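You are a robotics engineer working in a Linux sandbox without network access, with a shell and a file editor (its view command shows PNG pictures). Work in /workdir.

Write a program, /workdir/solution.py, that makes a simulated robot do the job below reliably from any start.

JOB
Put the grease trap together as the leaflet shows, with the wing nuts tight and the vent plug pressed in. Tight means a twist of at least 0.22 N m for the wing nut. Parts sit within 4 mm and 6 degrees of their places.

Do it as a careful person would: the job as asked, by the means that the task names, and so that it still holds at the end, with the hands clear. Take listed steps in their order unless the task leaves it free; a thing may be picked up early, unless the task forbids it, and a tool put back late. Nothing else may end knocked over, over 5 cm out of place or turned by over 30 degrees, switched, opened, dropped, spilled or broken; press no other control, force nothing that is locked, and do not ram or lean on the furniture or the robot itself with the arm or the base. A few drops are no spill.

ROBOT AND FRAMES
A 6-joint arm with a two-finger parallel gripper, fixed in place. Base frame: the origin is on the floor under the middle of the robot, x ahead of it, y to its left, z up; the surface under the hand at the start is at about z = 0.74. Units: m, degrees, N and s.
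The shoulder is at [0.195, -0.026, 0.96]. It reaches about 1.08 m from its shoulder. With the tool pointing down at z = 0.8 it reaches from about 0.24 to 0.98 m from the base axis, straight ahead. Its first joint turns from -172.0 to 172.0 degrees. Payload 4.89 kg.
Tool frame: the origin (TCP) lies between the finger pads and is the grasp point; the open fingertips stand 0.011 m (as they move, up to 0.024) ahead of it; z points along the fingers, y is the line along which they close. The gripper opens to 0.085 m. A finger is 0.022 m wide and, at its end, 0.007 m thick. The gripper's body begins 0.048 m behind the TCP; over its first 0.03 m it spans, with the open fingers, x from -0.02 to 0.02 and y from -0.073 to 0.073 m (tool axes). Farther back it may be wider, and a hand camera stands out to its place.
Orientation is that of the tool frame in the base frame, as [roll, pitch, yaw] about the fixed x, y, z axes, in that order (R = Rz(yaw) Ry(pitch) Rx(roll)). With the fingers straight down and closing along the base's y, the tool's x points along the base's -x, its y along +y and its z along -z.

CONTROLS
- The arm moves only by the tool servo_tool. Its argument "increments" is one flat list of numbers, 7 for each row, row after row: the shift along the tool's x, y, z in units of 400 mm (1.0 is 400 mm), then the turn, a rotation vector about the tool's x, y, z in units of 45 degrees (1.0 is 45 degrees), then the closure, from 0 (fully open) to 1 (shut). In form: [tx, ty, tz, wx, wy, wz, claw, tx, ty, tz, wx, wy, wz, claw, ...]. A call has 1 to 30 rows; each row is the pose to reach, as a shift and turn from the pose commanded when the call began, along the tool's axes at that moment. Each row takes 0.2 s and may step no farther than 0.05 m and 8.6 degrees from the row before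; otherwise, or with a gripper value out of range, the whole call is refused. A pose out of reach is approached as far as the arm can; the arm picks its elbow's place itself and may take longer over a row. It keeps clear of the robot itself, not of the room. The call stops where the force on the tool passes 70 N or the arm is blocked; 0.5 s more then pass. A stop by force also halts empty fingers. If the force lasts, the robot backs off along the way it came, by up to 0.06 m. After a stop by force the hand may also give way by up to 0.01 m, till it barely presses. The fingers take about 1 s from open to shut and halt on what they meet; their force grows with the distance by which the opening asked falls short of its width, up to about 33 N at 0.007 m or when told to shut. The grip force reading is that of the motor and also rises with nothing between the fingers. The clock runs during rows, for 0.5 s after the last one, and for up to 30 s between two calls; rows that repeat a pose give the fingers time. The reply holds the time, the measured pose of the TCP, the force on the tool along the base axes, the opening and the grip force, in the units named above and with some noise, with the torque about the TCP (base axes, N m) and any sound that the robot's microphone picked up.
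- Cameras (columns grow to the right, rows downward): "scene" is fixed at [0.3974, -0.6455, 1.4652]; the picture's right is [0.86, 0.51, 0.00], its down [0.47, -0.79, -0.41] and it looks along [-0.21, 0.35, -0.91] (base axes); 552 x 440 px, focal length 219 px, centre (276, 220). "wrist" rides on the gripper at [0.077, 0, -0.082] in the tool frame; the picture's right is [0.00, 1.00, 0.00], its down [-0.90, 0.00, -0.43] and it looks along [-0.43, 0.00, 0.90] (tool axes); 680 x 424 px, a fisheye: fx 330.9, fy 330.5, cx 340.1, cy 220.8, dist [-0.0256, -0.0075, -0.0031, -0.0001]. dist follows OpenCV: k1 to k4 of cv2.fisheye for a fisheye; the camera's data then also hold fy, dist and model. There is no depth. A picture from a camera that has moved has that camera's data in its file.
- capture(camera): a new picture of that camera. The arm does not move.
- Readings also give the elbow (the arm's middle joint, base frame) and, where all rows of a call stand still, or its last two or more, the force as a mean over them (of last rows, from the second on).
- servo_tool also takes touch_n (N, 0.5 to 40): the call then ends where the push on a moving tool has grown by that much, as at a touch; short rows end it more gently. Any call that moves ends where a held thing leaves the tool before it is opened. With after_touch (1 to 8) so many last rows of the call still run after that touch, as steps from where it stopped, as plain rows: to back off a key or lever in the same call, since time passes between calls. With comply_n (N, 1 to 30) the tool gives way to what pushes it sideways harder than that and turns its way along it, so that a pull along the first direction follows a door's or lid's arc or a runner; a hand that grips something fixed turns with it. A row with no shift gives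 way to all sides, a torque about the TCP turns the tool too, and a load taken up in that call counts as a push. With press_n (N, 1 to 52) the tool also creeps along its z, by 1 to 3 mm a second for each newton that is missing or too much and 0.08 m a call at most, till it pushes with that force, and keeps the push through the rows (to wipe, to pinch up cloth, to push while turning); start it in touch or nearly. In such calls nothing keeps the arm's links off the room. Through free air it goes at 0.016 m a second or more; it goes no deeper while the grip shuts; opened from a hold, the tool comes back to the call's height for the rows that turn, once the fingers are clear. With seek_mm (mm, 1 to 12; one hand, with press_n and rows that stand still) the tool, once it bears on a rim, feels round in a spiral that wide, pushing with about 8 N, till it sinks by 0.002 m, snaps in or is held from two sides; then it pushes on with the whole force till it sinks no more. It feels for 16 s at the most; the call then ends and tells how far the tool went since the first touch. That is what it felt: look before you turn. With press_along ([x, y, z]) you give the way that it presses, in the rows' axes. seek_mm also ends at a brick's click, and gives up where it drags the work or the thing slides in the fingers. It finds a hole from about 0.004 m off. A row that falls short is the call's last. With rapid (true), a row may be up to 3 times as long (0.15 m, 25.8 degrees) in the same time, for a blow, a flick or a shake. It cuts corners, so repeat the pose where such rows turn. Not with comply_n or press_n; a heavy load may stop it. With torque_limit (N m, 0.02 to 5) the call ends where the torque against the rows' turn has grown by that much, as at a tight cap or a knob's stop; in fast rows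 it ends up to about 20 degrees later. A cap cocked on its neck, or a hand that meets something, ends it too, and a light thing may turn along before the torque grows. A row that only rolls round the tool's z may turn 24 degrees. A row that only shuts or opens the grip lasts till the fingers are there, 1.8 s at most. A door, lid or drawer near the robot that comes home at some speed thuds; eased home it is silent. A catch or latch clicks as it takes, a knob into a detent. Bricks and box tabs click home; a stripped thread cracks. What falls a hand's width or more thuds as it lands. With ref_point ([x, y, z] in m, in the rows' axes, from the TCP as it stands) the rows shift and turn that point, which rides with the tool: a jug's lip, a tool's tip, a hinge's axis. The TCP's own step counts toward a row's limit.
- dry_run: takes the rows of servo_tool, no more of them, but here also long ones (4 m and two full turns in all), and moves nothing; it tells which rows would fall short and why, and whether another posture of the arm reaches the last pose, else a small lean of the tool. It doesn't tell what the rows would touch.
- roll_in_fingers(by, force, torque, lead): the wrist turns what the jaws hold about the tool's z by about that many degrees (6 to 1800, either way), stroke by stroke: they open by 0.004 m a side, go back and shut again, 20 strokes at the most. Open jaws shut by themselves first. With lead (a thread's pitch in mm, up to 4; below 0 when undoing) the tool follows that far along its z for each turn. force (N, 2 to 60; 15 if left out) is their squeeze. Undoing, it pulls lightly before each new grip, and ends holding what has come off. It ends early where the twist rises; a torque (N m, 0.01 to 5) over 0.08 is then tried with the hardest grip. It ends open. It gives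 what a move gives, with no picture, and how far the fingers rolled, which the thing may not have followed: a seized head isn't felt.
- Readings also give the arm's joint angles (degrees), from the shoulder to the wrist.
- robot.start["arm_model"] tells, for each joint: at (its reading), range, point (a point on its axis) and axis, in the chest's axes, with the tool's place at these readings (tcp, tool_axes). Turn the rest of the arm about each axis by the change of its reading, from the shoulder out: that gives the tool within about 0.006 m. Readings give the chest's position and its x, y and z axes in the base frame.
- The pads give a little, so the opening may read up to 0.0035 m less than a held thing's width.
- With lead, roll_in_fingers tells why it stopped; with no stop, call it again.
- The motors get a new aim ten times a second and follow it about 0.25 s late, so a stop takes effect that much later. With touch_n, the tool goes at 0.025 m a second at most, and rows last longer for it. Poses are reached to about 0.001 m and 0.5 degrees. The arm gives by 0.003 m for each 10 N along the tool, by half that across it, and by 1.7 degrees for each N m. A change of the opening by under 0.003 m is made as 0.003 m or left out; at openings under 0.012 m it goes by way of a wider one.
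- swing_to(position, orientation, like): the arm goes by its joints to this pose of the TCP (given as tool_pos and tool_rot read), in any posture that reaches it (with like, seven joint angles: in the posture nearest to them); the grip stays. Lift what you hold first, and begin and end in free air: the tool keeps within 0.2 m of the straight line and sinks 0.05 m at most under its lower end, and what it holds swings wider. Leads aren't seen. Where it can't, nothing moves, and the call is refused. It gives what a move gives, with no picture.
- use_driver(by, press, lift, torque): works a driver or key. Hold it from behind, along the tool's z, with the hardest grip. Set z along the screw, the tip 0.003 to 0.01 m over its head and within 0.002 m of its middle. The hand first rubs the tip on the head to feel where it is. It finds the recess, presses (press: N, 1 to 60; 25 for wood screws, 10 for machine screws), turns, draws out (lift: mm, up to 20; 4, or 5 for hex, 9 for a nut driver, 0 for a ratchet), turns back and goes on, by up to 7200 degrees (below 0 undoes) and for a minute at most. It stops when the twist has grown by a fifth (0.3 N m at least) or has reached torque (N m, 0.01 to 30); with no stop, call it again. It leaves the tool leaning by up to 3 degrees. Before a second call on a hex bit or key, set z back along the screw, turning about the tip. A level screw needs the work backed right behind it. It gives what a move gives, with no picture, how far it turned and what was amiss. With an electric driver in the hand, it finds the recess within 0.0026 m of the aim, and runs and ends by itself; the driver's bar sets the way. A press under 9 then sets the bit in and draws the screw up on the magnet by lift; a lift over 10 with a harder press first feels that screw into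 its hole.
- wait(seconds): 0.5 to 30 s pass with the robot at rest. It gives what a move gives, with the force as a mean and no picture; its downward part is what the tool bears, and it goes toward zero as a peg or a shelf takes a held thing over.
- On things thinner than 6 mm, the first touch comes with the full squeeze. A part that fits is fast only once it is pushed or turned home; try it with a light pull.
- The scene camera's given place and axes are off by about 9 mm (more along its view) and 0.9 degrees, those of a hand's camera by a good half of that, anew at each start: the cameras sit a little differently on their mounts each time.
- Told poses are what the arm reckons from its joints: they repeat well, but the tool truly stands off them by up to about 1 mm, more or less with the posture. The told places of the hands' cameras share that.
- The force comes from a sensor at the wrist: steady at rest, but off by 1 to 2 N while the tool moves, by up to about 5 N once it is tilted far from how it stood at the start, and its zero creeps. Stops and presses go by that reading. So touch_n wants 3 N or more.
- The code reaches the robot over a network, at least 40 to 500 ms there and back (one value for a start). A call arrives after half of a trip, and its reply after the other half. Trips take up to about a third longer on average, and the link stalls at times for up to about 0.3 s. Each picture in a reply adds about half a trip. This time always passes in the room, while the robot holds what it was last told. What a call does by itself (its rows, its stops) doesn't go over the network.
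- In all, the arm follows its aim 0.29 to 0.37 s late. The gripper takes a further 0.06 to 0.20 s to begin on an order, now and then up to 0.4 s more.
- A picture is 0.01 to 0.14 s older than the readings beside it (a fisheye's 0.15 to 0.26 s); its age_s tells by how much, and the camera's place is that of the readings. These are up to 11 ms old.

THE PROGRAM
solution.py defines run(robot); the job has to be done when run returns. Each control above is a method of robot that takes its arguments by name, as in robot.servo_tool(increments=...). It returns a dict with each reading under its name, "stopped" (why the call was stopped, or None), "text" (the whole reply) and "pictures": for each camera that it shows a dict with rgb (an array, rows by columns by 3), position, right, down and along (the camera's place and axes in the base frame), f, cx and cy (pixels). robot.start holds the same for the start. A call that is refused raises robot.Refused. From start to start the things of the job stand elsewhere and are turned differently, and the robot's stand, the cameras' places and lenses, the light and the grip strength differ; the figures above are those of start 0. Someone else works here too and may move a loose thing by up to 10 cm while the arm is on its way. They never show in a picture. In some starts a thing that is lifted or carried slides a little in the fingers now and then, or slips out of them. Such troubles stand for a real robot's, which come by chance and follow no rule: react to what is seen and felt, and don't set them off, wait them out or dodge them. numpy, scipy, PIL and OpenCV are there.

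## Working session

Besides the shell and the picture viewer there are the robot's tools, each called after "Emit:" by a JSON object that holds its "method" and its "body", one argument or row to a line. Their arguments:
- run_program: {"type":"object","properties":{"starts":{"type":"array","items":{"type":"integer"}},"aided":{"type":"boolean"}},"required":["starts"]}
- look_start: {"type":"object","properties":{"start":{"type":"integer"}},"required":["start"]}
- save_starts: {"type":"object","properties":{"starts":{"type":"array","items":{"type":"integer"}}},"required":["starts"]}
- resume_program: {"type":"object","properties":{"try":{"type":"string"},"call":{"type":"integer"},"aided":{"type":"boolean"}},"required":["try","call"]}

Start 0 reads:
clock: 0.0
tool_pos: [0.1081, -0.4555, 1.0656]
tool_rot: [180.0, 0.1, 180.0]
ft_force: [0.0, 0.0, 0.0]
moment: [0.0, 0.0, 0.0]
gripper_width: 0.0852
gripper_force: 0.1
joint angles: [-101.0, -6.4, 0.0, 107.4, 101.0, 89.9, -101.0]
elbow: [0.0759, 0.0449, 1.3822]
chest position: [-0.0001, -0.0, 0.9599]
chest axes: [[1.0, 0.0, 0.0], [0.0, 1.0, 0.0], [0.0, 0.0, 1.0]]
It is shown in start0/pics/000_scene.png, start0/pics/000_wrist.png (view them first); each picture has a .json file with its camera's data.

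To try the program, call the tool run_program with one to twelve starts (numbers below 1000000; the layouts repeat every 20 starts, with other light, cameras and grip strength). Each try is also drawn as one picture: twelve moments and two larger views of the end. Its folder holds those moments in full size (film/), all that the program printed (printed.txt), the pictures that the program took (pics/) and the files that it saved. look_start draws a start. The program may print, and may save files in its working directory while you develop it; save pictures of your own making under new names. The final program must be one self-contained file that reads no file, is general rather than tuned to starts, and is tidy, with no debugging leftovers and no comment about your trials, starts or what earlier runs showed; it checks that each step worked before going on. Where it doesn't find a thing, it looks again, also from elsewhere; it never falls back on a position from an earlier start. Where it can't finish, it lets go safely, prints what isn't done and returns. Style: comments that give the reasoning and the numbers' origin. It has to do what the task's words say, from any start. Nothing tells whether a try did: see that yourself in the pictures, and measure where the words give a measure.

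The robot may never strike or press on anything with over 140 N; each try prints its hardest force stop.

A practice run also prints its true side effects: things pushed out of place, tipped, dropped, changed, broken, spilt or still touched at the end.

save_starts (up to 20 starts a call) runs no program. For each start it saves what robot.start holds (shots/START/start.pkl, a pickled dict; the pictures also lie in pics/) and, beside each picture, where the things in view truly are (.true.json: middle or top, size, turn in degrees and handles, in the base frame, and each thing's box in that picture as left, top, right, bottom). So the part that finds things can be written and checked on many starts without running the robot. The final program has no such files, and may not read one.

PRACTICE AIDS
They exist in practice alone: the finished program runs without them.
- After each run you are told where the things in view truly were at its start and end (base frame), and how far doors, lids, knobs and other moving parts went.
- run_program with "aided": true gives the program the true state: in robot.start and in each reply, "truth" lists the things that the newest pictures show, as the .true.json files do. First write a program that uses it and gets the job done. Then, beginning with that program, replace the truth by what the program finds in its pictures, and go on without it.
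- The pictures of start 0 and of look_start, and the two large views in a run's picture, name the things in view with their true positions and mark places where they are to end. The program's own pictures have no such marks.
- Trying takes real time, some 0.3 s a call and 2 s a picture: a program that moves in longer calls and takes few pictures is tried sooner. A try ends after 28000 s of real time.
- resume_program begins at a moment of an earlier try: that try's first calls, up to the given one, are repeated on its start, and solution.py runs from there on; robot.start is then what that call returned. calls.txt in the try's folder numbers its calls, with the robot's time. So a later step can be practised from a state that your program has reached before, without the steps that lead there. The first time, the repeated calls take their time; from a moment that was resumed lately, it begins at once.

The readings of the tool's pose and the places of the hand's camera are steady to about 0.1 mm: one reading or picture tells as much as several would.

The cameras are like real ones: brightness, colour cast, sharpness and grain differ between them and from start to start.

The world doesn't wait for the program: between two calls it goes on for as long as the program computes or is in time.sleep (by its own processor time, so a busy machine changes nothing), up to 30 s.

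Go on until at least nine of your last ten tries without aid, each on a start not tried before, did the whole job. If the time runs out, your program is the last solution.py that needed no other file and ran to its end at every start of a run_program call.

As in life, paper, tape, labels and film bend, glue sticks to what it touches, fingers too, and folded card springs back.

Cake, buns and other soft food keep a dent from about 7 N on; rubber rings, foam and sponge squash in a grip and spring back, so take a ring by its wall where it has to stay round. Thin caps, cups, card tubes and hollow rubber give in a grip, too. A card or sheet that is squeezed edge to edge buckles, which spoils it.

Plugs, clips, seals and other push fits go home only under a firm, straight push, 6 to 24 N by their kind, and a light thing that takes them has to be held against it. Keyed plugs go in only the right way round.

```bash
cd /workdir; ls -laR . | head -50; for f in start0/pics/*.json; do echo $f; cat $f; echo; done; nproc; free -g; python3 -c "import cv2, scipy, numpy; print(cv2.__version__, scipy.__version__, numpy.__version__)"; python3 --version
```

```text
.:
total 16
drwxr-xr-x  4 agent agent 4096 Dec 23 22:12 .
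drwxr-xr-x 22 root  root  4096 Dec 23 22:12 ..
drwxr-xr-x  2 agent agent 4096 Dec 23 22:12 pics
drwxr-xr-x  3 agent agent 4096 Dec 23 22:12 start0

./pics:
total 8
drwxr-xr-x 2 agent agent 4096 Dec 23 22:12 .
drwxr-xr-x 4 agent agent 4096 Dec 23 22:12 ..

./start0:
total 12
drwxr-xr-x 3 agent agent 4096 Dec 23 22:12 .
drwxr-xr-x 4 agent agent 4096 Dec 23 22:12 ..
drwxr-xr-x 2 agent agent 4096 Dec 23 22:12 pics

./start0/pics:
total 868
drwxr-xr-x 2 agent agent   4096 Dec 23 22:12 .
drwxr-xr-x 3 agent agent   4096 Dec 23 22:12 ..
-rw-r--r-- 1 agent agent    198 Jan  1  1970 000_scene.json
-rw-r--r-- 1 agent agent 420283 Jan  1  1970 000_scene.png
-rw-r--r-- 1 agent agent    276 Jan  1  1970 000_wrist.json
-rw-r--r-- 1 agent agent 448151 Jan  1  1970 000_wrist.png
start0/pics/000_scene.json
{"position": [0.3974, -0.6455, 1.4652], "right": [0.8597, 0.5108, 0.0], "down": [0.4669, -0.7858, -0.4056], "along": [-0.2072, 0.3487, -0.9141], "f": 219.2, "cx": 276.0, "cy": 220.0, "age_s": 0.108}
start0/pics/000_wrist.json
{"position": [0.0311, -0.4544, 1.1465], "right": [0.0012, 1.0, -0.0016], "down": [0.9015, -0.0004, 0.4328], "along": [0.4328, -0.002, -0.9014], "f": 330.9, "cx": 340.1, "cy": 220.8, "fy": 330.5, "dist": [-0.0256, -0.0075, -0.0031, -0.0001], "model": "fisheye", "age_s": 0.202}
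2
               total        used        free      shared  buff/cache   available
Mem:               3           0           3           0           0           3
Swap:              0           0           0
4.12.0 1.16.1 2.3.5
Python 3.13.15
```

View /workdir/start0/pics/000_scene.png

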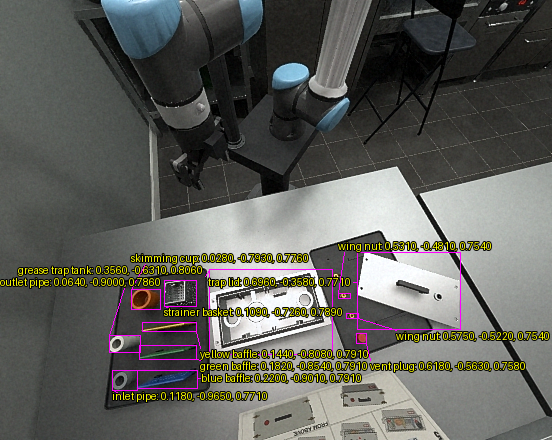

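View /workdir/start0/pics/000_wrist.png

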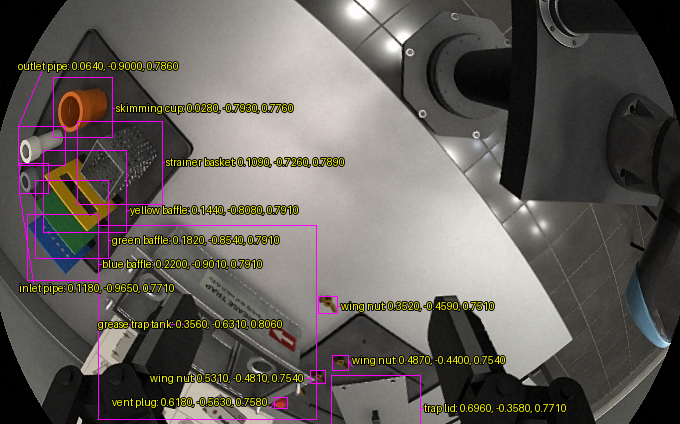

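Emit:
{"method": "save_starts", "body": {
  "starts": [0,1,2,3,4,5,6,7,8,9,10,11,12,13,14,15,16,17,18,19]
}}

```text
shots/0: start.pkl, pics/000_scene.true.json, pics/000_wrist.true.json
shots/1: start.pkl, pics/000_scene.true.json, pics/000_wrist.true.json
shots/2: start.pkl, pics/000_scene.true.json, pics/000_wrist.true.json
shots/3: start.pkl, pics/000_scene.true.json, pics/000_wrist.true.json
shots/4: start.pkl, pics/000_scene.true.json, pics/000_wrist.true.json
shots/5: start.pkl, pics/000_scene.true.json, pics/000_wrist.true.json
shots/6: start.pkl, pics/000_scene.true.json, pics/000_wrist.true.json
shots/7: start.pkl, pics/000_scene.true.json, pics/000_wrist.true.json
shots/8: start.pkl, pics/000_scene.true.json, pics/000_wrist.true.json
shots/9: start.pkl, pics/000_scene.true.json, pics/000_wrist.true.json
shots/10: start.pkl, pics/000_scene.true.json, pics/000_wrist.true.json
shots/11: start.pkl, pics/000_scene.true.json, pics/000_wrist.true.json
shots/12: start.pkl, pics/000_scene.true.json, pics/000_wrist.true.json
shots/13: start.pkl, pics/000_scene.true.json, pics/000_wrist.true.json
shots/14: start.pkl, pics/000_scene.true.json, pics/000_wrist.true.json
shots/15: start.pkl, pics/000_scene.true.json, pics/000_wrist.true.json
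shots/16: start.pkl, pics/000_scene.true.json, pics/000_wrist.true.json
shots/17: start.pkl, pics/000_scene.true.json, pics/000_wrist.true.json
shots/18: start.pkl, pics/000_scene.true.json, pics/000_wrist.true.json
shots/19: start.pkl, pics/000_scene.true.json, pics/000_wrist.true.json
```

```bash
cd /workdir; ls -R shots/0; cat shots/0/pics/000_scene.true.json; echo; cat shots/0/pics/000_wrist.true.json; echo; python3 -c "
import pickle
d=pickle.load(open('shots/0/start.pkl','rb'))
for k,v in d.items():
    if k=='pictures':
        for c,p in v.items():
            print(c,{a:(b if a!='rgb' else b.shape) for a,b in p.items()})
    else: print(k,':',v)
"
```

```text
shots/0:
pics
start.pkl

shots/0/pics:
000_scene.json
000_scene.png
000_scene.true.json
000_wrist.json
000_wrist.png
000_wrist.true.json
{"time_s": 0.0, "things": [{"name": "grease trap tank", "centre": [0.356, -0.631, 0.806], "size": [0.304, 0.144, 0.132], "yaw": -137.0, "tilt": 0, "foot_top_z": [0.74, 0.872], "box": [209, 269, 332, 354]}, {"name": "blue baffle", "centre": [0.22, -0.901, 0.791], "size": [0.003, 0.107, 0.095], "yaw": -51.0, "tilt": 0, "foot_top_z": [0.744, 0.839], "box": [137, 370, 197, 388]}, {"name": "yellow baffle", "centre": [0.144, -0.808, 0.791], "size": [0.003, 0.107, 0.095], "yaw": -51.0, "tilt": 0, "foot_top_z": [0.744, 0.839], "box": [142, 322, 196, 331]}, {"name": "green baffle", "centre": [0.182, -0.854, 0.791], "size": [0.003, 0.107, 0.095], "yaw": -51.0, "tilt": 0, "foot_top_z": [0.744, 0.839], "box": [139, 345, 196, 359]}, {"name": "strainer basket", "centre": [0.109, -0.726, 0.789], "size": [0.056, 0.056, 0.09], "yaw": -141.0, "tilt": 0, "foot_top_z": [0.744, 0.834], "box": [164, 280, 196, 306]}, {"name": "skimming cup", "centre": [0.028, -0.793, 0.776], "size": [0.055, 0.055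, 0.065], "yaw": -141.0, "tilt": 0, "foot_top_z": [0.744, 0.809], "box": [131, 289, 160, 309]}, {"name": "inlet pipe", "centre": [0.118, -0.965, 0.771], "size": [0.036, 0.034, 0.054], "yaw": -141.0, "tilt": 0, "foot_top_z": [0.744, 0.798], "box": [112, 370, 137, 390]}, {"name": "outlet pipe", "centre": [0.064, -0.9, 0.786], "size": [0.036, 0.034, 0.084], "yaw": -141.0, "tilt": 0, "foot_top_z": [0.744, 0.828], "box": [109, 335, 140, 352]}, {"name": "trap lid", "centre": [0.696, -0.358, 0.771], "size": [0.296, 0.144, 0.034], "yaw": 12.0, "tilt": 1, "foot_top_z": [0.75, 0.791], "box": [357, 252, 460, 329]}, {"name": "wing nut", "centre": [0.352, -0.459, 0.751], "size": [0.036, 0.013, 0.021], "yaw": 45.0, "tilt": 0, "foot_top_z": [0.74, 0.761]}, {"name": "wing nut", "centre": [0.487, -0.44, 0.754], "size": [0.036, 0.013, 0.021], "yaw": -133.0, "tilt": 0, "foot_top_z": [0.744, 0.765]}, {"name": "wing nut", "centre": [0.531, -0.481, 0.754], "size": [0.036, 0.013, 0.021], "yaw": -133.0, "tilt": 0, "foot_top_z": [0.744, 0.765], "box": [338, 293, 350, 298]}, {"name": "wing nut", "centre": [0.575, -0.522, 0.754], "size": [0.036, 0.013, 0.021], "yaw": -133.0, "tilt": 0, "foot_top_z": [0.744, 0.765], "box": [346, 313, 358, 318]}, {"name": "vent plug", "centre": [0.618, -0.563, 0.758], "size": [0.024, 0.024, 0.024], "yaw": -133.0, "tilt": 0, "foot_top_z": [0.746, 0.77], "box": [356, 333, 366, 343]}]}
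{"time_s": 0.0, "things": [{"name": "grease trap tank", "centre": [0.356, -0.631, 0.806], "size": [0.304, 0.144, 0.132], "yaw": -137.0, "tilt": 0, "foot_top_z": [0.74, 0.872], "box": [98, 225, 316, 419]}, {"name": "blue baffle", "centre": [0.22, -0.901, 0.791], "size": [0.003, 0.107, 0.095], "yaw": -51.0, "tilt": 0, "foot_top_z": [0.744, 0.839], "box": [27, 214, 98, 280]}, {"name": "yellow baffle", "centre": [0.144, -0.808, 0.791], "size": [0.003, 0.107, 0.095], "yaw": -51.0, "tilt": 0, "foot_top_z": [0.744, 0.839], "box": [43, 150, 126, 232]}, {"name": "green baffle", "centre": [0.182, -0.854, 0.791], "size": [0.003, 0.107, 0.095], "yaw": -51.0, "tilt": 0, "foot_top_z": [0.744, 0.839], "box": [35, 180, 108, 258]}, {"name": "strainer basket", "centre": [0.109, -0.726, 0.789], "size": [0.056, 0.056, 0.09], "yaw": -141.0, "tilt": 0, "foot_top_z": [0.744, 0.834], "box": [77, 121, 162, 204]}, {"name": "skimming cup", "centre": [0.028, -0.793, 0.776], "size": [0.055, 0.055, 0.065], "yaw": -141.0, "tilt": 0, "foot_top_z": [0.744, 0.809], "box": [53, 77, 112, 137]}, {"name": "inlet pipe", "centre": [0.118, -0.965, 0.771], "size": [0.036, 0.034, 0.054], "yaw": -141.0, "tilt": 0, "foot_top_z": [0.744, 0.798], "box": [19, 163, 48, 193]}, {"name": "outlet pipe", "centre": [0.064, -0.9, 0.786], "size": [0.036, 0.034, 0.084], "yaw": -141.0, "tilt": 0, "foot_top_z": [0.744, 0.828], "box": [18, 126, 65, 165]}, {"name": "trap lid", "centre": [0.696, -0.358, 0.771], "size": [0.296, 0.144, 0.034], "yaw": 12.0, "tilt": 1, "foot_top_z": [0.75, 0.791], "box": [331, 375, 420, 447]}, {"name": "wing nut", "centre": [0.352, -0.459, 0.751], "size": [0.036, 0.013, 0.021], "yaw": 45.0, "tilt": 0, "foot_top_z": [0.74, 0.761], "box": [318, 296, 337, 313]}, {"name": "wing nut", "centre": [0.487, -0.44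, 0.754], "size": [0.036, 0.013, 0.021], "yaw": -133.0, "tilt": 0, "foot_top_z": [0.744, 0.765], "box": [332, 355, 348, 370]}, {"name": "wing nut", "centre": [0.531, -0.481, 0.754], "size": [0.036, 0.013, 0.021], "yaw": -133.0, "tilt": 0, "foot_top_z": [0.744, 0.765], "box": [310, 370, 325, 383]}, {"name": "wing nut", "centre": [0.575, -0.522, 0.754], "size": [0.036, 0.013, 0.021], "yaw": -133.0, "tilt": 0, "foot_top_z": [0.744, 0.765]}, {"name": "vent plug", "centre": [0.618, -0.563, 0.758], "size": [0.024, 0.024, 0.024], "yaw": -133.0, "tilt": 0, "foot_top_z": [0.746, 0.77], "box": [274, 397, 287, 408]}]}
stopped : None
text : clock: 0.0
tool_pos: [0.1081, -0.4555, 1.0656]
tool_rot: [180.0, 0.1, 180.0]
ft_force: [0.0, 0.0, 0.0]
moment: [0.0, 0.0, 0.0]
gripper_width: 0.0852
gripper_force: 0.1
joint angles: [-101.0, -6.4, 0.0, 107.4, 101.0, 89.9, -101.0]
elbow: [0.0759, 0.0449, 1.3822]
chest position: [-0.0001, -0.0, 0.9599]
chest axes: [[1.0, 0.0, 0.0], [0.0, 1.0, 0.0], [0.0, 0.0, 1.0]]
clock : 0.0
tool_pos : [0.1081, -0.4555, 1.0656]
tool_rot : [180.0, 0.1, 180.0]
ft_force : [0.0, 0.0, 0.0]
moment : [0.0, 0.0, 0.0]
gripper_width : 0.0852
gripper_force : 0.1
joint angles : [-101.0, -6.4, 0.0, 107.4, 101.0, 89.9, -101.0]
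elbow : [0.0759, 0.0449, 1.3822]
chest position : [-0.0001, -0.0, 0.9599]
chest axes : [[1.0, 0.0, 0.0], [0.0, 1.0, 0.0], [0.0, 0.0, 1.0]]
scene {'position': array([ 0.3974, -0.6455,  1.4652]), 'right': array([0.8597, 0.5108, 0.    ]), 'down': array([ 0.4669, -0.7858, -0.4056]), 'along': array([-0.2072,  0.3487, -0.9141]), 'f': 219.2, 'cx': 276.0, 'cy': 220.0, 'age_s': 0.108, 'rgb': (440, 552, 3)}
wrist {'position': array([ 0.0311, -0.4544,  1.1465]), 'right': array([ 0.0012,  1.    , -0.0016]), 'down': array([ 9.015e-01, -4.000e-04,  4.328e-01]), 'along': array([ 0.4328, -0.002 , -0.9014]), 'f': 330.9, 'cx': 340.1, 'cy': 220.8, 'fy': 330.5, 'dist': array([-0.0256, -0.0075, -0.0031, -0.0001]), 'model': 'fisheye', 'age_s': 0.202, 'rgb': (424, 680, 3)}
arm_model : {'at': [-101.04, -6.36, 0.0, 107.37, 101.05, 89.9, -101.03], 'range': [[-170.0, 170.0], [-95.0, 112.0], [0.0, 0.0], [2.0, 164.0], [-66.0, 273.0], [-170.0, 170.0], [-175.0, 175.0]], 'point': [[0.06, 0.0, 0.0], [0.1954, -0.0264, 0.0], [0.1954, -0.0264, 0.0], [0.0759, 0.0449, 0.4224], [0.0022, -0.3328, 0.3475], [0.1268, -0.3571, 0.3475], [0.1078, -0.4554, 0.2475]], 'axis': [[0.0, 0.0, 1.0], [0.9815, -0.1915, 0.0], [0.0, 0.0, 0.0], [0.9815, -0.1915, 0.0], [-0.9815, 0.1915, 0.0], [0.1915, 0.9815, -0.0005], [0.0016, -0.0009, -1.0]], 'slides': [False, False, False, False, False, False, False], 'tcp': [0.1081, -0.4555, 0.1055], 'tool_axes': [[-1.0, 0.0002, -0.0016], [0.0002, 1.0, -0.0009], [0.0016, -0.0009, -1.0]]}
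```

```bash
cd /workdir; mkdir -p v; python3 -c "
import pickle, numpy as np, cv2
ims=[]
for s in range(20):
    d=pickle.load(open(f'shots/{s}/start.pkl','rb'))
    im=d['pictures']['scene']['rgb'][:,:,::-1].copy()
    cv2.putText(im,str(s),(5,25),0,0.8,(0,255,255),2)
    ims.append(im); print(s,im.shape,d['tool_pos'],d['tool_rot'],d['pictures']['scene']['position'],d['pictures']['scene']['along'],d['pictures']['scene']['f'],d['chest position'],d['joint angles'], d['pictures']['wrist']['f'],d['pictures']['wrist']['rgb'].shape)
for k in range(4):
    l=ims[k*6:k*6+6]
    while len(l)<6: l.append(np.zeros_like(ims[0]))
    cv2.imwrite(f'v/sc{k}.png',np.vstack([np.hstack(l[:3]),np.hstack(l[3:])]))
"

```

```text
0 (440, 552, 3) [0.1081, -0.4555, 1.0656] [180.0, 0.1, 180.0] [ 0.3974 -0.6455  1.4652] [-0.2072  0.3487 -0.9141] 219.2 [-0.0001, -0.0, 0.9599] [-101.0, -6.4, 0.0, 107.4, 101.0, 89.9, -101.0] 330.9 (424, 680, 3)
1 (440, 552, 3) [0.4763, -0.4138, 1.0892] [-180.0, 0.0, -180.0] [ 0.3997 -0.6475  1.4649] [-0.0302  0.19   -0.9813] 216.2 [-0.0001, -0.0, 0.9601] [-58.0, 11.2, 0.0, 85.5, 96.7, 90.0, -58.0] 330.9 (424, 680, 3)
2 (440, 552, 3) [0.5598, -0.0239, 1.1069] [180.0, 0.0, 180.0] [0.2221 0.6446 1.4661] [ 0.164  -0.4224 -0.8914] 185.0 [0.0002, 0.0001, 0.9599] [-18.3, -1.1, 0.0, 96.3, 95.2, 90.0, -18.3] 330.9 (424, 680, 3)
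3 (440, 552, 3) [0.5351, -0.1946, 1.0327] [180.0, 0.0, -179.9] [0.4065 0.4953 1.467 ] [ 0.5058 -0.3676 -0.7804] 226.9 [0.0001, 0.0001, 0.96] [-37.4, 2.6, 0.0, 103.7, 106.3, 90.0, -37.5] 330.9 (424, 680, 3)
4 (440, 552, 3) [0.462, -0.1529, 1.0385] [-180.0, 0.0, 180.0] [ 0.2269 -0.4957  1.3075] [ 0.5418  0.3314 -0.7724] 246.7 [-0.0001, 0.0, 0.9601] [-39.0, -9.6, 0.0, 114.1, 104.5, 90.0, -39.0] 330.9 (424, 680, 3)
5 (440, 552, 3) [0.4443, -0.0787, 1.0395] [-180.0, 0.0, 180.0] [ 0.4052 -0.4952  1.4668] [ 0.4034  0.3711 -0.8364] 270.9 [-0.0001, 0.0002, 0.96] [-31.6, -15.5, 0.0, 118.5, 103.0, 90.0, -31.6] 330.9 (424, 680, 3)
6 (440, 552, 3) [0.5575, 0.0559, 1.0606] [180.0, -0.1, -180.0] [0.2217 0.6446 1.3059] [ 0.1342 -0.4237 -0.8958] 185.0 [-0.0001, -0.0, 0.9601] [-9.1, -0.1, 0.0, 102.2, 102.0, 90.0, -9.1] 330.9 (424, 680, 3)
7 (440, 552, 3) [0.5003, -0.2543, 1.0576] [180.0, 0.0, -180.0] [ 0.2279 -0.4949  1.3087] [ 0.6116  0.3997 -0.6828] 219.0 [-0.0002, -0.0001, 0.9599] [-45.3, 1.1, 0.0, 101.5, 102.6, 90.0, -45.3] 330.9 (424, 680, 3)
8 (440, 552, 3) [0.5535, -0.0869, 1.1052] [-180.0, 0.0, -180.0] [ 0.4015 -0.4934  1.4665] [ 0.118   0.5154 -0.8488] 275.1 [0.0, -0.0, 0.9599] [-25.5, -1.0, 0.0, 96.5, 95.5, 90.0, -25.5] 330.9 (424, 680, 3)
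9 (440, 552, 3) [0.118, 0.615, 1.0822] [180.0, 0.0, -180.0] [0.3976 0.4997 1.4649] [-0.1924 -0.021  -0.9811] 185.0 [-0.0001, -0.0, 0.96] [72.1, 15.5, 0.0, 81.1, 96.7, 90.0, 72.1] 330.9 (424, 680, 3)
10 (440, 552, 3) [0.5602, -0.0152, 1.0466] [-180.0, 0.0, 180.0] [ 0.2202 -0.4935  1.4663] [ 0.013   0.5031 -0.8641] 225.4 [0.0001, 0.0001, 0.9599] [-17.3, 0.3, 0.0, 103.9, 104.2, 90.0, -17.2] 330.9 (424, 680, 3)
11 (440, 552, 3) [0.156, 0.5385, 1.0921] [180.0, 0.0, -180.0] [0.3992 0.6462 1.4652] [-0.0649 -0.2976 -0.9525] 236.2 [-0.0, -0.0, 0.9601] [65.7, 5.6, 0.0, 91.5, 97.1, 90.0, 65.8] 330.9 (424, 680, 3)
12 (440, 552, 3) [0.513, -0.0756, 1.0496] [-180.0, 0.0, 180.0] [0.4007 0.4931 1.4667] [ 0.0518 -0.537  -0.842 ] 278.1 [0.0, -0.0, 0.96] [-26.4, -5.6, 0.0, 109.1, 103.5, 90.0, -26.5] 330.9 (424, 680, 3)
13 (440, 552, 3) [0.5505, -0.1051, 1.0822] [180.0, 0.0, -180.0] [ 0.4057 -0.499   1.4661] [ 0.4474  0.083  -0.8905] 185.0 [0.0001, -0.0001, 0.9599] [-27.6, -0.5, 0.0, 99.4, 98.9, 90.0, -27.6] 330.9 (424, 680, 3)
14 (440, 552, 3) [0.1931, -0.5253, 1.0265] [-180.0, 0.0, 180.0] [ 0.2228 -0.6468  1.4653] [ 0.2167  0.2457 -0.9448] 208.2 [0.0, 0.0, 0.96] [-90.1, 6.7, 0.0, 100.1, 106.8, 90.0, -90.1] 330.9 (424, 680, 3)
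15 (440, 552, 3) [0.3645, 0.2876, 1.0688] [180.0, 0.0, 180.0] [0.4017 0.4943 1.3061] [ 0.1362 -0.4484 -0.8834] 242.0 [-0.0001, 0.0001, 0.9599] [24.7, -12.2, 0.0, 111.7, 99.5, 90.0, 24.7] 330.9 (424, 680, 3)
16 (440, 552, 3) [0.4386, -0.4698, 1.0681] [-179.9, 0.0, 180.0] [ 0.3993 -0.6461  1.4647] [-0.0596  0.309  -0.9492] 203.6 [0.0, -0.0, 0.9601] [-64.0, 13.7, 0.0, 85.5, 99.3, 90.0, -64.0] 330.9 (424, 680, 3)
17 (440, 552, 3) [0.3452, 0.4255, 1.0308] [180.0, 0.0, -180.0] [0.2237 0.6528 1.3055] [ 0.2912  0.2202 -0.931 ] 185.0 [0.0001, 0.0001, 0.9599] [41.0, 2.5, 0.0, 104.1, 106.6, 90.0, 41.0] 330.9 (424, 680, 3)
18 (440, 552, 3) [0.5879, 0.0393, 1.0339] [-180.0, 0.0, -180.0] [ 0.406  -0.496   1.4669] [ 0.47    0.3095 -0.8266] 206.8 [0.0001, 0.0, 0.9601] [-10.4, 4.8, 0.0, 101.2, 105.9, 90.0, -10.4] 330.9 (424, 680, 3)
19 (440, 552, 3) [0.4621, -0.2832, 1.114] [-180.0, 0.0, -179.9] [0.4055 0.6423 1.3089] [ 0.4284 -0.6069 -0.6694] 217.7 [0.0001, -0.0, 0.9598] [-51.0, -2.4, 0.0, 96.6, 94.2, 90.0, -51.0] 330.9 (424, 680, 3)
```

View /workdir/v/sc0.png

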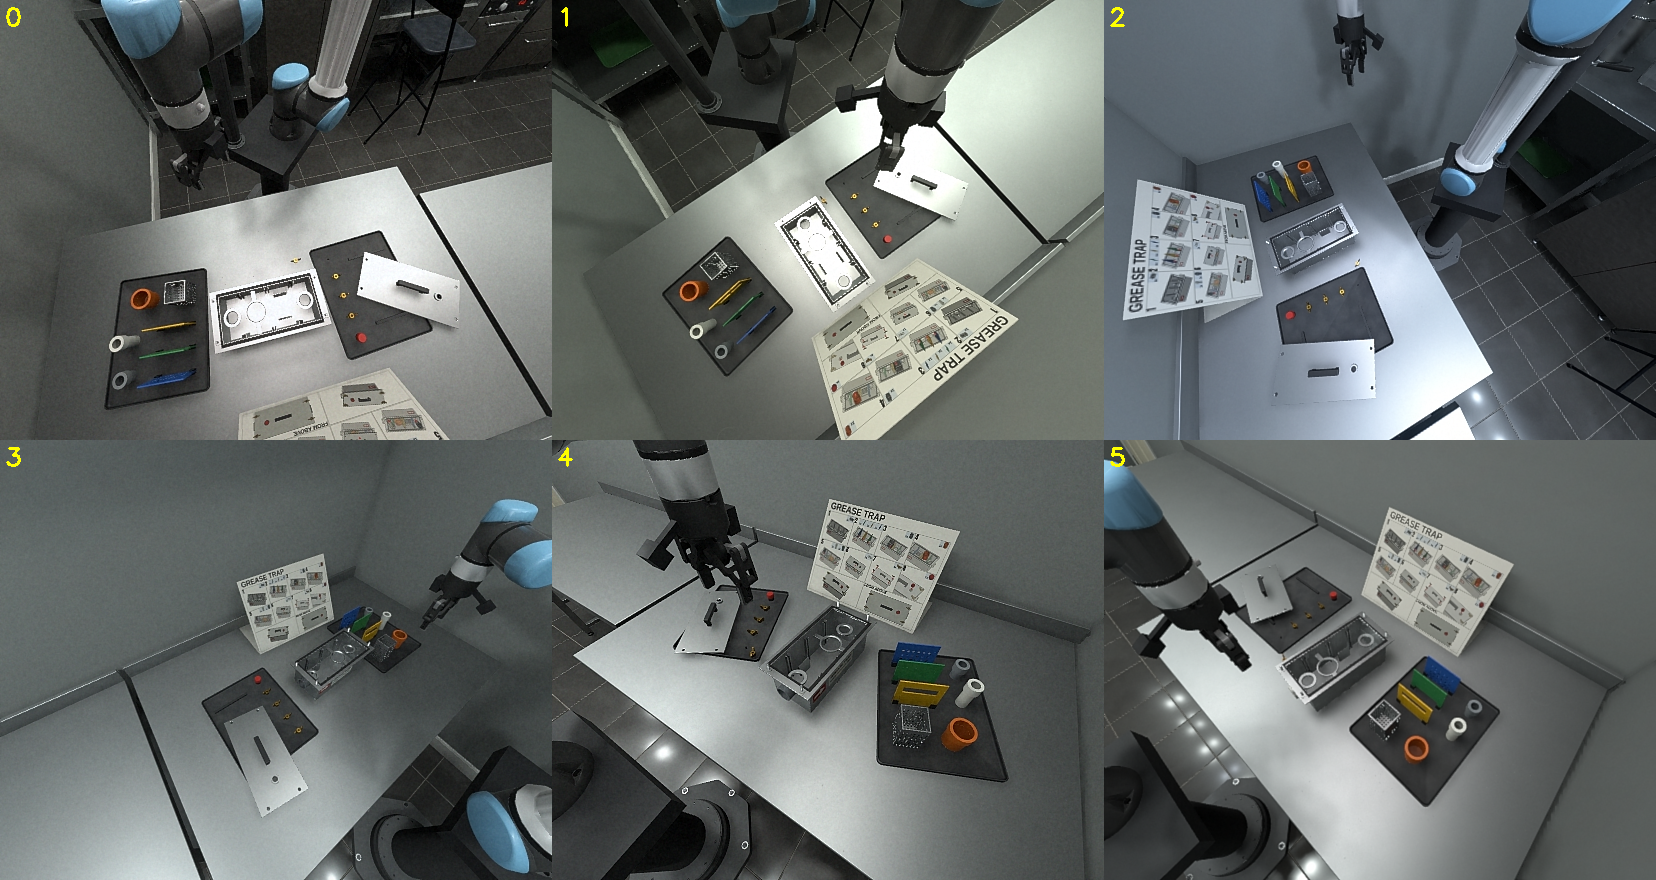

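View /workdir/v/sc1.png

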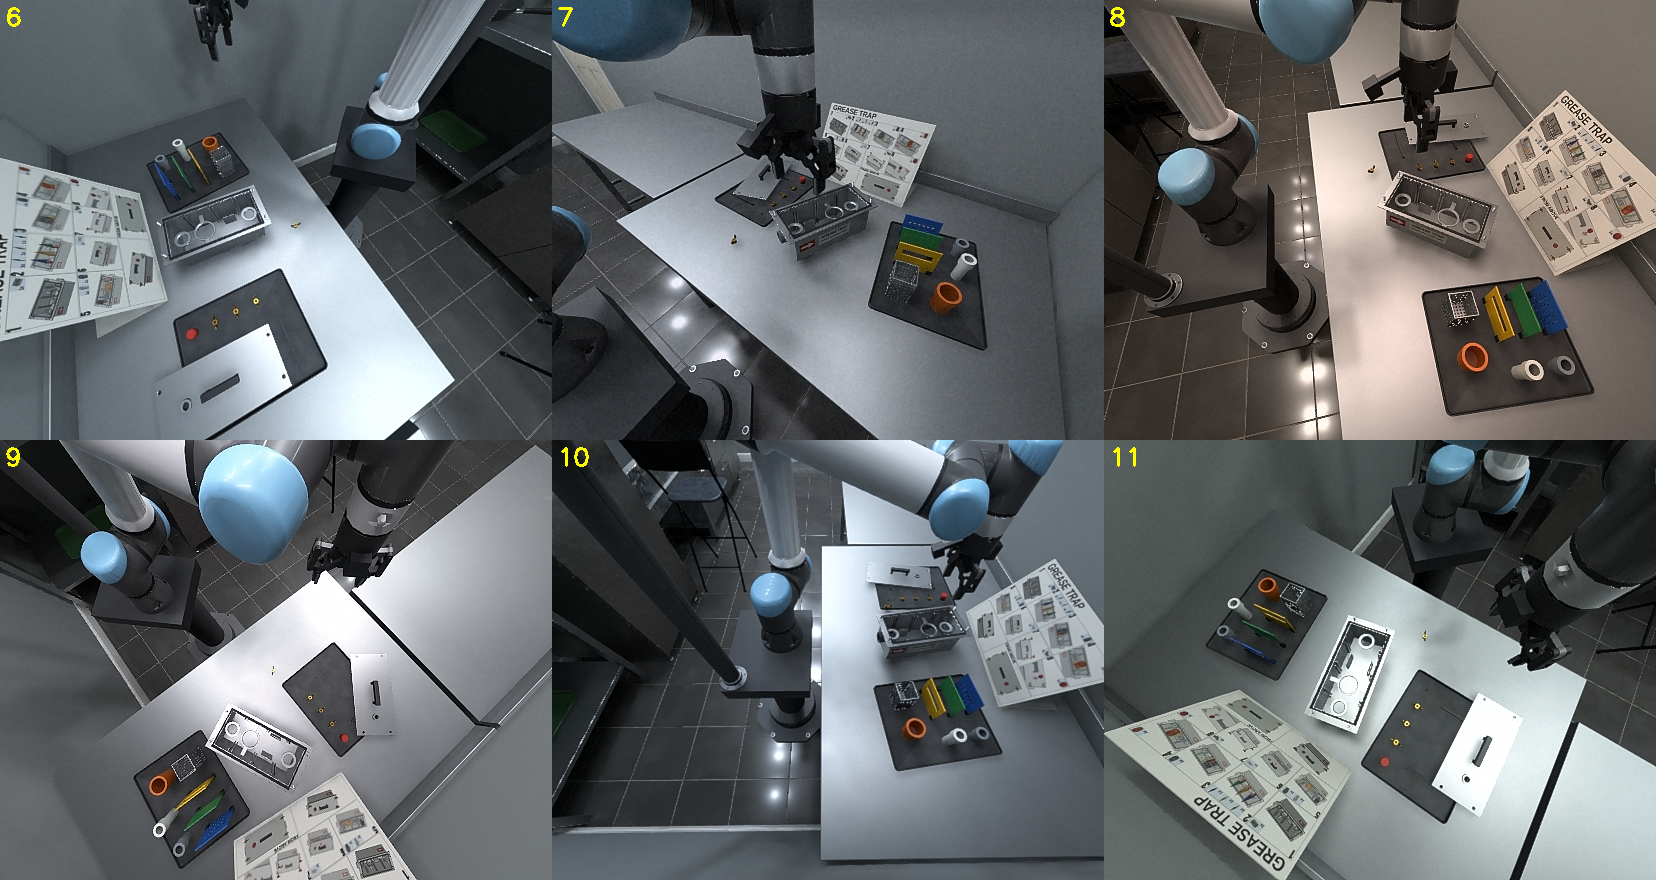

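View /workdir/v/sc2.png

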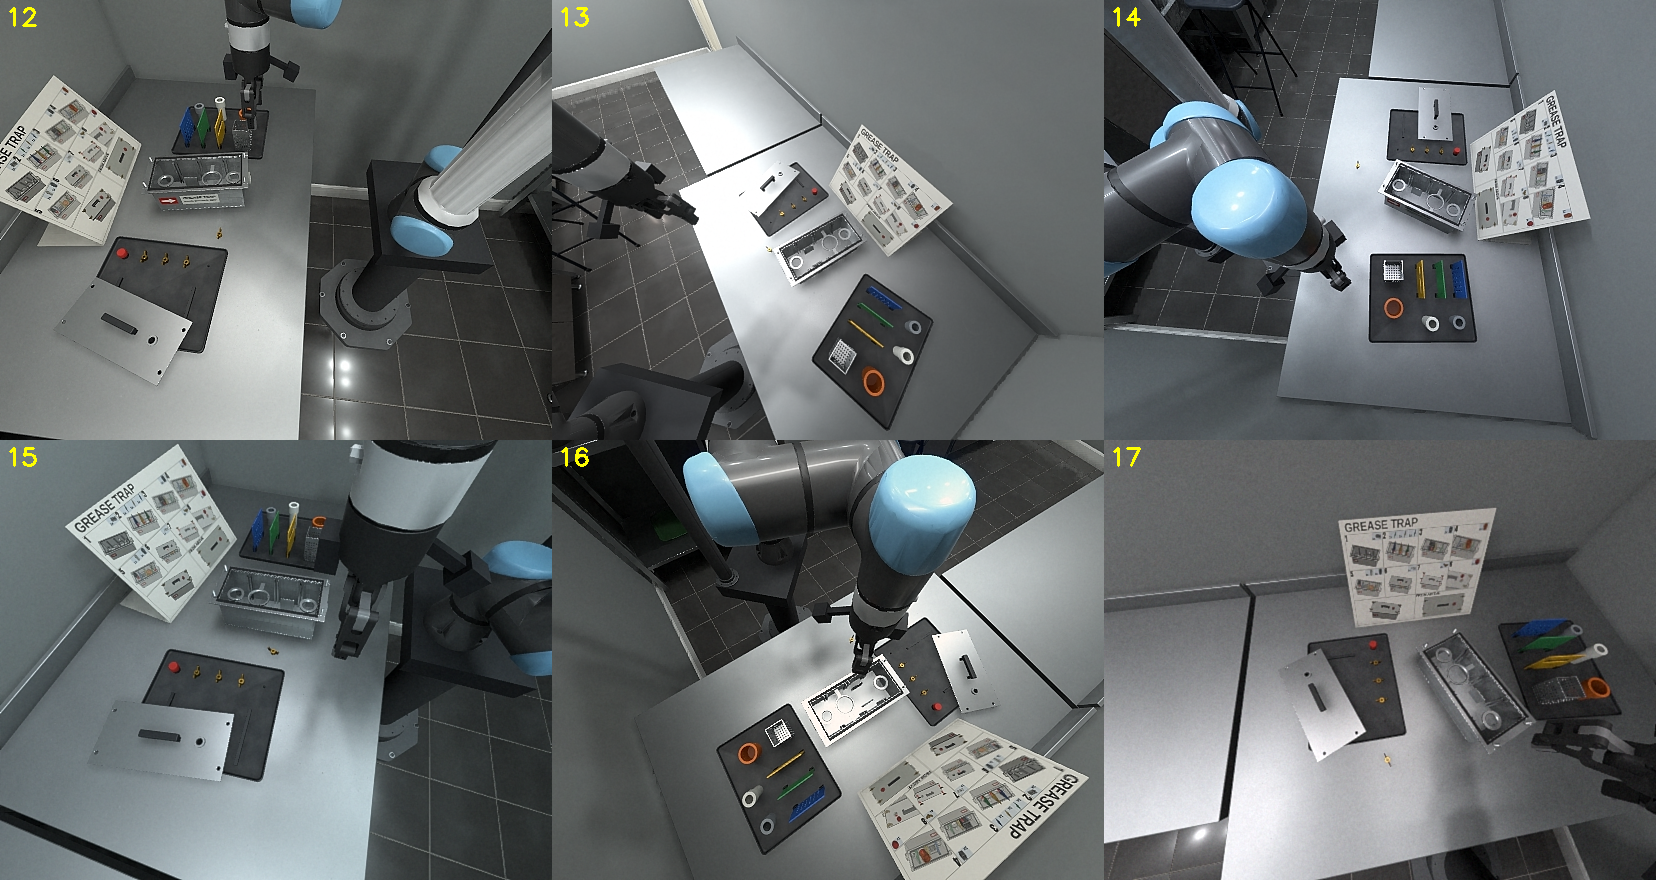

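```bash
cd /workdir; python3 -c "
import json, numpy as np
for s in range(20):
    T={}
    for c in ['scene','wrist']:
        for t in json.load(open(f'shots/{s}/pics/000_{c}.true.json'))['things']:
            T[(t['name'],tuple(t['centre']))]=t
    print('--',s, len(T))
    out=[]
    for t in T.values():
        n=t['name'].replace('grease trap ','').replace(' baffle','').replace('strainer ','').replace('skimming ','').replace(' pipe','').replace('trap ','').replace('wing ','').replace('vent ','')
        out.append(f\"{n} {t['centre'][0]:.3f},{t['centre'][1]:.3f},{t['centre'][2]:.3f} y{t['yaw']:.0f}\"+(f\" t{t['tilt']}\" if t['tilt'] else ''))
    print('; '.join(out))
sz={}
for s in range(20):
    for t in json.load(open(f'shots/{s}/pics/000_scene.true.json'))['things']:
        sz.setdefault(t['name'],set()).add((tuple(t['size']),tuple(t['foot_top_z'])))
for k,v in sz.items(): print(k,v)
"

```

```text
-- 0 14
tank 0.356,-0.631,0.806 y-137; blue 0.220,-0.901,0.791 y-51; yellow 0.144,-0.808,0.791 y-51; green 0.182,-0.854,0.791 y-51; basket 0.109,-0.726,0.789 y-141; cup 0.028,-0.793,0.776 y-141; inlet 0.118,-0.965,0.771 y-141; outlet 0.064,-0.900,0.786 y-141; lid 0.696,-0.358,0.771 y12 t1; nut 0.352,-0.459,0.751 y45; nut 0.487,-0.440,0.754 y-133; nut 0.531,-0.481,0.754 y-133; nut 0.575,-0.522,0.754 y-133; plug 0.618,-0.563,0.758 y-133
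-- 1 15
tank 0.389,-0.623,0.806 y133; blue 0.229,-0.854,0.791 y-38; yellow 0.135,-0.781,0.791 y-38; green 0.182,-0.818,0.791 y-38; basket 0.083,-0.709,0.789 y-128; cup 0.018,-0.792,0.776 y-128; inlet 0.144,-0.940,0.771 y-128; outlet 0.077,-0.888,0.786 y-128; lid 0.683,-0.343,0.771 y164; nut 0.360,-0.448,0.751 y-37; nut 0.461,-0.419,0.754 y-136; nut 0.503,-0.462,0.754 y-136; nut 0.544,-0.506,0.754 y-136; plug 0.585,-0.549,0.758 y-137; parts tray 0.561,-0.407,0.748 y-136
-- 2 14
tank 0.528,0.494,0.806 y51; blue 0.842,0.399,0.791 y47; yellow 0.760,0.311,0.791 y47; green 0.801,0.355,0.791 y47; basket 0.684,0.266,0.789 y-43; cup 0.761,0.194,0.776 y-43; inlet 0.919,0.307,0.771 y-43; outlet 0.862,0.244,0.786 y-43; lid 0.316,0.838,0.771 y-156; nut 0.359,0.507,0.751 y83; nut 0.368,0.621,0.754 y-45; nut 0.411,0.663,0.754 y-45; nut 0.453,0.706,0.754 y-45; plug 0.495,0.748,0.758 y-45
-- 3 13
tank 0.696,0.004,0.806 y-87; blue 0.840,-0.265,0.791 y0; yellow 0.720,-0.265,0.791 y0; green 0.780,-0.265,0.791 y0; basket 0.635,-0.240,0.789 y-90; cup 0.635,-0.345,0.776 y-90; inlet 0.825,-0.385,0.771 y-90; outlet 0.740,-0.385,0.786 y-90; lid 0.593,0.388,0.770 y171 t3; nut 0.581,0.252,0.754 y-90; nut 0.641,0.252,0.754 y-90; plug 0.821,0.253,0.758 y-90; parts tray 0.725,-0.310,0.752 y-90
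-- 4 15
tank 0.586,-0.273,0.806 y-5; blue 0.719,-0.481,0.791 y23; yellow 0.608,-0.527,0.791 y23; green 0.664,-0.504,0.791 y23; basket 0.520,-0.537,0.789 y-67; cup 0.561,-0.634,0.776 y-67; inlet 0.752,-0.597,0.771 y-67; outlet 0.673,-0.630,0.786 y-67; lid 0.569,0.140,0.771 y32; nut 0.524,-0.072,0.754 y-149; nut 0.589,-0.013,0.754 y-69; nut 0.645,0.008,0.754 y-69; nut 0.701,0.030,0.754 y-69; plug 0.757,0.052,0.758 y-69; parts tray 0.617,0.083,0.748 y-69
-- 5 11
tank 0.646,-0.116,0.806 y173; blue 0.809,-0.357,0.791 y-2; yellow 0.689,-0.352,0.791 y-2; green 0.749,-0.355,0.791 y-2; basket 0.605,-0.324,0.789 y-92; cup 0.601,-0.429,0.776 y-92; inlet 0.790,-0.476,0.771 y-92; outlet 0.705,-0.473,0.786 y-92; lid 0.695,0.346,0.771 y67 t5; nut 0.558,0.048,0.751 y-116; plug 0.845,0.130,0.758 y-90
-- 6 15
tank 0.456,0.483,0.806 y40; blue 0.707,0.372,0.791 y51; yellow 0.631,0.279,0.791 y51; green 0.669,0.325,0.791 y51; basket 0.557,0.229,0.789 y-39; cup 0.639,0.163,0.776 y-39; inlet 0.790,0.284,0.771 y-39; outlet 0.736,0.219,0.786 y-39; lid 0.296,0.835,0.768 y42 t3; nut 0.235,0.382,0.751 y-144; nut 0.283,0.641,0.754 y-47; nut 0.327,0.681,0.754 y-47; nut 0.371,0.722,0.754 y-47; plug 0.415,0.763,0.758 y-47; parts tray 0.669,0.254,0.752 y-39
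-- 7 13
tank 0.656,-0.209,0.806 y-26; blue 0.795,-0.472,0.791 y11; yellow 0.678,-0.495,0.791 y11; green 0.736,-0.484,0.791 y11; basket 0.589,-0.488,0.789 y-79; cup 0.610,-0.591,0.776 y-79; inlet 0.804,-0.593,0.771 y-79; outlet 0.721,-0.609,0.786 y-79; lid 0.785,0.187,0.771 y19 t1; nut 0.465,0.012,0.751 y29; nut 0.665,0.030,0.754 y-90; nut 0.725,0.030,0.754 y-90; nut 0.785,0.030,0.754 y-90
-- 8 14
tank 0.638,-0.103,0.806 y-38; blue 0.817,-0.405,0.791 y-4; yellow 0.698,-0.396,0.791 y-4; green 0.758,-0.400,0.791 y-4; basket 0.615,-0.364,0.789 y-94; cup 0.607,-0.469,0.776 y-94; inlet 0.793,-0.523,0.771 y-94; outlet 0.708,-0.517,0.786 y-94; lid 0.814,0.304,0.771 y-5; nut 0.500,0.159,0.751 y-143; nut 0.665,0.130,0.754 y-90; nut 0.725,0.130,0.754 y-90; nut 0.785,0.130,0.754 y-90; plug 0.845,0.130,0.758 y-90
-- 9 15
tank 0.542,0.472,0.806 y-111; blue 0.799,0.364,0.791 y41; yellow 0.709,0.285,0.791 y41; green 0.754,0.324,0.791 y41; basket 0.628,0.248,0.789 y-49; cup 0.697,0.169,0.776 y-49; inlet 0.867,0.264,0.771 y-49; outlet 0.803,0.208,0.786 y-49; lid 0.338,0.863,0.771 y6; nut 0.293,0.485,0.751 y178; nut 0.378,0.633,0.754 y-45; nut 0.421,0.675,0.754 y-45; nut 0.463,0.718,0.754 y-45; plug 0.505,0.760,0.758 y-45; parts tray 0.364,0.732,0.748 y-45
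-- 10 16
tank 0.557,0.006,0.806 y9; blue 0.668,-0.232,0.791 y8; yellow 0.549,-0.247,0.791 y8; green 0.608,-0.240,0.791 y8; basket 0.461,-0.234,0.789 y-82; cup 0.475,-0.338,0.776 y-82; inlet 0.669,-0.352,0.771 y-82; outlet 0.585,-0.364,0.786 y-82; lid 0.565,0.389,0.771 y-9 t1; nut 0.485,0.188,0.754 y-160; nut 0.555,0.234,0.754 y-89; nut 0.615,0.236,0.754 y-89; nut 0.675,0.237,0.754 y-89; plug 0.735,0.239,0.758 y-89; leaflet 0.897,-0.055,0.873 y-94; parts tray 0.560,-0.291,0.752 y-82
-- 11 15
tank 0.436,0.476,0.806 y58; blue 0.716,0.341,0.791 y53; yellow 0.643,0.245,0.791 y53; green 0.679,0.293,0.791 y53; basket 0.572,0.193,0.789 y-37; cup 0.655,0.129,0.776 y-37; inlet 0.802,0.256,0.771 y-37; outlet 0.751,0.188,0.786 y-37; lid 0.134,0.753,0.771 y46; nut 0.189,0.385,0.751 y73; nut 0.272,0.598,0.754 y-45; nut 0.315,0.640,0.754 y-45; nut 0.357,0.682,0.754 y-45; plug 0.399,0.725,0.758 y-45; parts tray 0.258,0.696,0.748 y-45
-- 12 14
tank 0.692,-0.055,0.806 y-170; blue 0.810,-0.315,0.791 y1; yellow 0.690,-0.318,0.791 y1; green 0.750,-0.316,0.791 y1; basket 0.605,-0.295,0.789 y-89; cup 0.607,-0.400,0.776 y-89; inlet 0.798,-0.435,0.771 y-89; outlet 0.713,-0.437,0.786 y-89; lid 0.782,0.367,0.771 y163; nut 0.611,0.089,0.751 y87; nut 0.680,0.188,0.754 y-91; nut 0.740,0.187,0.754 y-91; nut 0.800,0.186,0.754 y-91; plug 0.860,0.184,0.758 y-91
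-- 13 13
tank 0.623,-0.426,0.806 y-48; blue 0.497,-0.659,0.791 y-25; yellow 0.388,-0.607,0.791 y-25; green 0.442,-0.633,0.791 y-25; basket 0.322,-0.548,0.789 y-115; cup 0.277,-0.643,0.776 y-115; inlet 0.431,-0.761,0.771 y-115; outlet 0.355,-0.724,0.786 y-115; lid 0.897,-0.116,0.771 y-23; nut 0.600,-0.217,0.751 y61; nut 0.765,-0.220,0.754 y-130; nut 0.811,-0.259,0.754 y-130; nut 0.856,-0.298,0.754 y-130
-- 14 12
tank 0.557,-0.512,0.806 y-68; blue 0.447,-0.776,0.791 y-41; yellow 0.356,-0.698,0.791 y-41; green 0.401,-0.737,0.791 y-41; basket 0.308,-0.624,0.789 y-131; cup 0.239,-0.703,0.776 y-131; inlet 0.357,-0.857,0.771 y-131; outlet 0.293,-0.802,0.786 y-131; lid 0.915,-0.230,0.771 y-134 t1; nut 0.484,-0.219,0.751 y45; plug 0.831,-0.435,0.758 y-135; parts tray 0.330,-0.735,0.752 y-131
-- 15 15
tank 0.543,0.062,0.806 y5; blue 0.689,-0.251,0.791 y2; yellow 0.569,-0.255,0.791 y2; green 0.629,-0.253,0.791 y2; basket 0.484,-0.232,0.789 y-88; cup 0.487,-0.337,0.776 y-88; inlet 0.678,-0.371,0.771 y-88; outlet 0.593,-0.374,0.786 y-88; lid 0.674,0.472,0.771 y-170; nut 0.503,0.179,0.751 y-14; nut 0.554,0.290,0.754 y-85; nut 0.614,0.295,0.754 y-85; nut 0.674,0.300,0.754 y-85; plug 0.734,0.305,0.758 y-85; parts tray 0.607,0.375,0.748 y-85
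-- 16 14
tank 0.473,-0.542,0.806 y-138; blue 0.391,-0.849,0.791 y-46; yellow 0.308,-0.763,0.791 y-46; green 0.350,-0.806,0.791 y-46; basket 0.267,-0.684,0.789 y-136; cup 0.191,-0.757,0.776 y-136; inlet 0.294,-0.922,0.771 y-136; outlet 0.235,-0.860,0.786 y-136; lid 0.859,-0.346,0.771 y-68; nut 0.436,-0.311,0.751 y78; nut 0.633,-0.378,0.754 y-135; nut 0.675,-0.421,0.754 y-135; nut 0.718,-0.463,0.754 y-135; plug 0.760,-0.506,0.758 y-135
-- 17 14
tank 0.464,0.538,0.806 y65; blue 0.790,0.428,0.791 y40; yellow 0.697,0.352,0.791 y40; green 0.743,0.390,0.791 y40; basket 0.616,0.316,0.789 y-50; cup 0.683,0.236,0.776 y-50; inlet 0.855,0.326,0.771 y-50; outlet 0.789,0.272,0.786 y-50; lid 0.202,0.853,0.771 y68; nut 0.191,0.601,0.751 y65; nut 0.308,0.704,0.754 y-45; nut 0.350,0.746,0.754 y-45; nut 0.392,0.788,0.754 y-45; plug 0.435,0.831,0.758 y-45
-- 18 15
tank 0.642,-0.249,0.806 y-177; blue 0.752,-0.477,0.791 y-3; yellow 0.632,-0.471,0.791 y-3; green 0.692,-0.474,0.791 y-3; basket 0.549,-0.443,0.789 y-93; cup 0.544,-0.547,0.776 y-93; inlet 0.732,-0.596,0.771 y-93; outlet 0.647,-0.592,0.786 y-93; lid 0.710,0.182,0.771 y-26; nut 0.463,-0.048,0.751 y164; nut 0.615,-0.020,0.754 y-90; nut 0.675,-0.020,0.754 y-90; nut 0.735,-0.020,0.754 y-90; plug 0.795,-0.019,0.758 y-90; parts tray 0.675,0.060,0.748 y-90
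-- 19 15
tank 0.723,0.061,0.806 y174; blue 0.811,-0.249,0.791 y-4; yellow 0.691,-0.241,0.791 y-4; green 0.751,-0.245,0.791 y-4; basket 0.608,-0.211,0.789 y-94; cup 0.601,-0.315,0.776 y-94; inlet 0.788,-0.368,0.771 y-94; outlet 0.703,-0.362,0.786 y-94; lid 0.691,0.412,0.771 y161 t1; nut 0.496,0.093,0.751 y8; nut 0.625,0.239,0.754 y-92; nut 0.685,0.237,0.754 y-92; nut 0.745,0.235,0.754 y-92; plug 0.805,0.233,0.758 y-92; parts tray 0.693,-0.286,0.752 y-94
grease trap tank {((0.304, 0.144, 0.132), (0.74, 0.872))}
blue baffle {((0.003, 0.107, 0.095), (0.744, 0.839))}
yellow baffle {((0.003, 0.107, 0.095), (0.744, 0.839))}
green baffle {((0.003, 0.107, 0.095), (0.744, 0.839))}
strainer basket {((0.056, 0.056, 0.09), (0.744, 0.834))}
skimming cup {((0.055, 0.055, 0.065), (0.744, 0.809))}
inlet pipe {((0.036, 0.034, 0.054), (0.744, 0.798))}
outlet pipe {((0.036, 0.034, 0.084), (0.744, 0.828))}
trap lid {((0.296, 0.144, 0.034), (0.754, 0.788)), ((0.296, 0.144, 0.034), (0.74, 0.802)), ((0.296, 0.144, 0.034), (0.75, 0.791)), ((0.296, 0.144, 0.034), (0.752, 0.789)), ((0.296, 0.144, 0.034), (0.751, 0.79)), ((0.296, 0.144, 0.034), (0.752, 0.79)), ((0.296, 0.144, 0.034), (0.744, 0.795)), ((0.296, 0.144, 0.034), (0.744, 0.793))}
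wing nut {((0.036, 0.013, 0.021), (0.74, 0.761)), ((0.036, 0.013, 0.021), (0.744, 0.765))}
vent plug {((0.024, 0.024, 0.024), (0.746, 0.77))}
grease trap parts tray {((0.27, 0.33, 0.016), (0.74, 0.756)), ((0.27, 0.33, 0.024), (0.74, 0.764))}
grease trap leaflet {((0.42, 0.193, 0.265), (0.74, 1.005))}
```

Emit:
{"method": "look_start", "body": {
  "start": 15
}}

```text
clock: 0.0
tool_pos: [0.3645, 0.2876, 1.0688]
tool_rot: [180.0, 0.0, 180.0]
ft_force: [0.0, 0.0, 0.0]
moment: [0.0, 0.0, 0.0]
gripper_width: 0.0851
gripper_force: 0.0
joint angles: [24.7, -12.2, 0.0, 111.7, 99.5, 90.0, 24.7]
elbow: [-0.025, -0.031, 1.3751]
chest position: [-0.0001, 0.0001, 0.9599]
chest axes: [[1.0, 0.0, 0.0], [0.0, 1.0, 0.0], [0.0, 0.0, 1.0]]
pictures: runs/002_start15/pics/000_scene.png, runs/002_start15/pics/000_wrist.png
```

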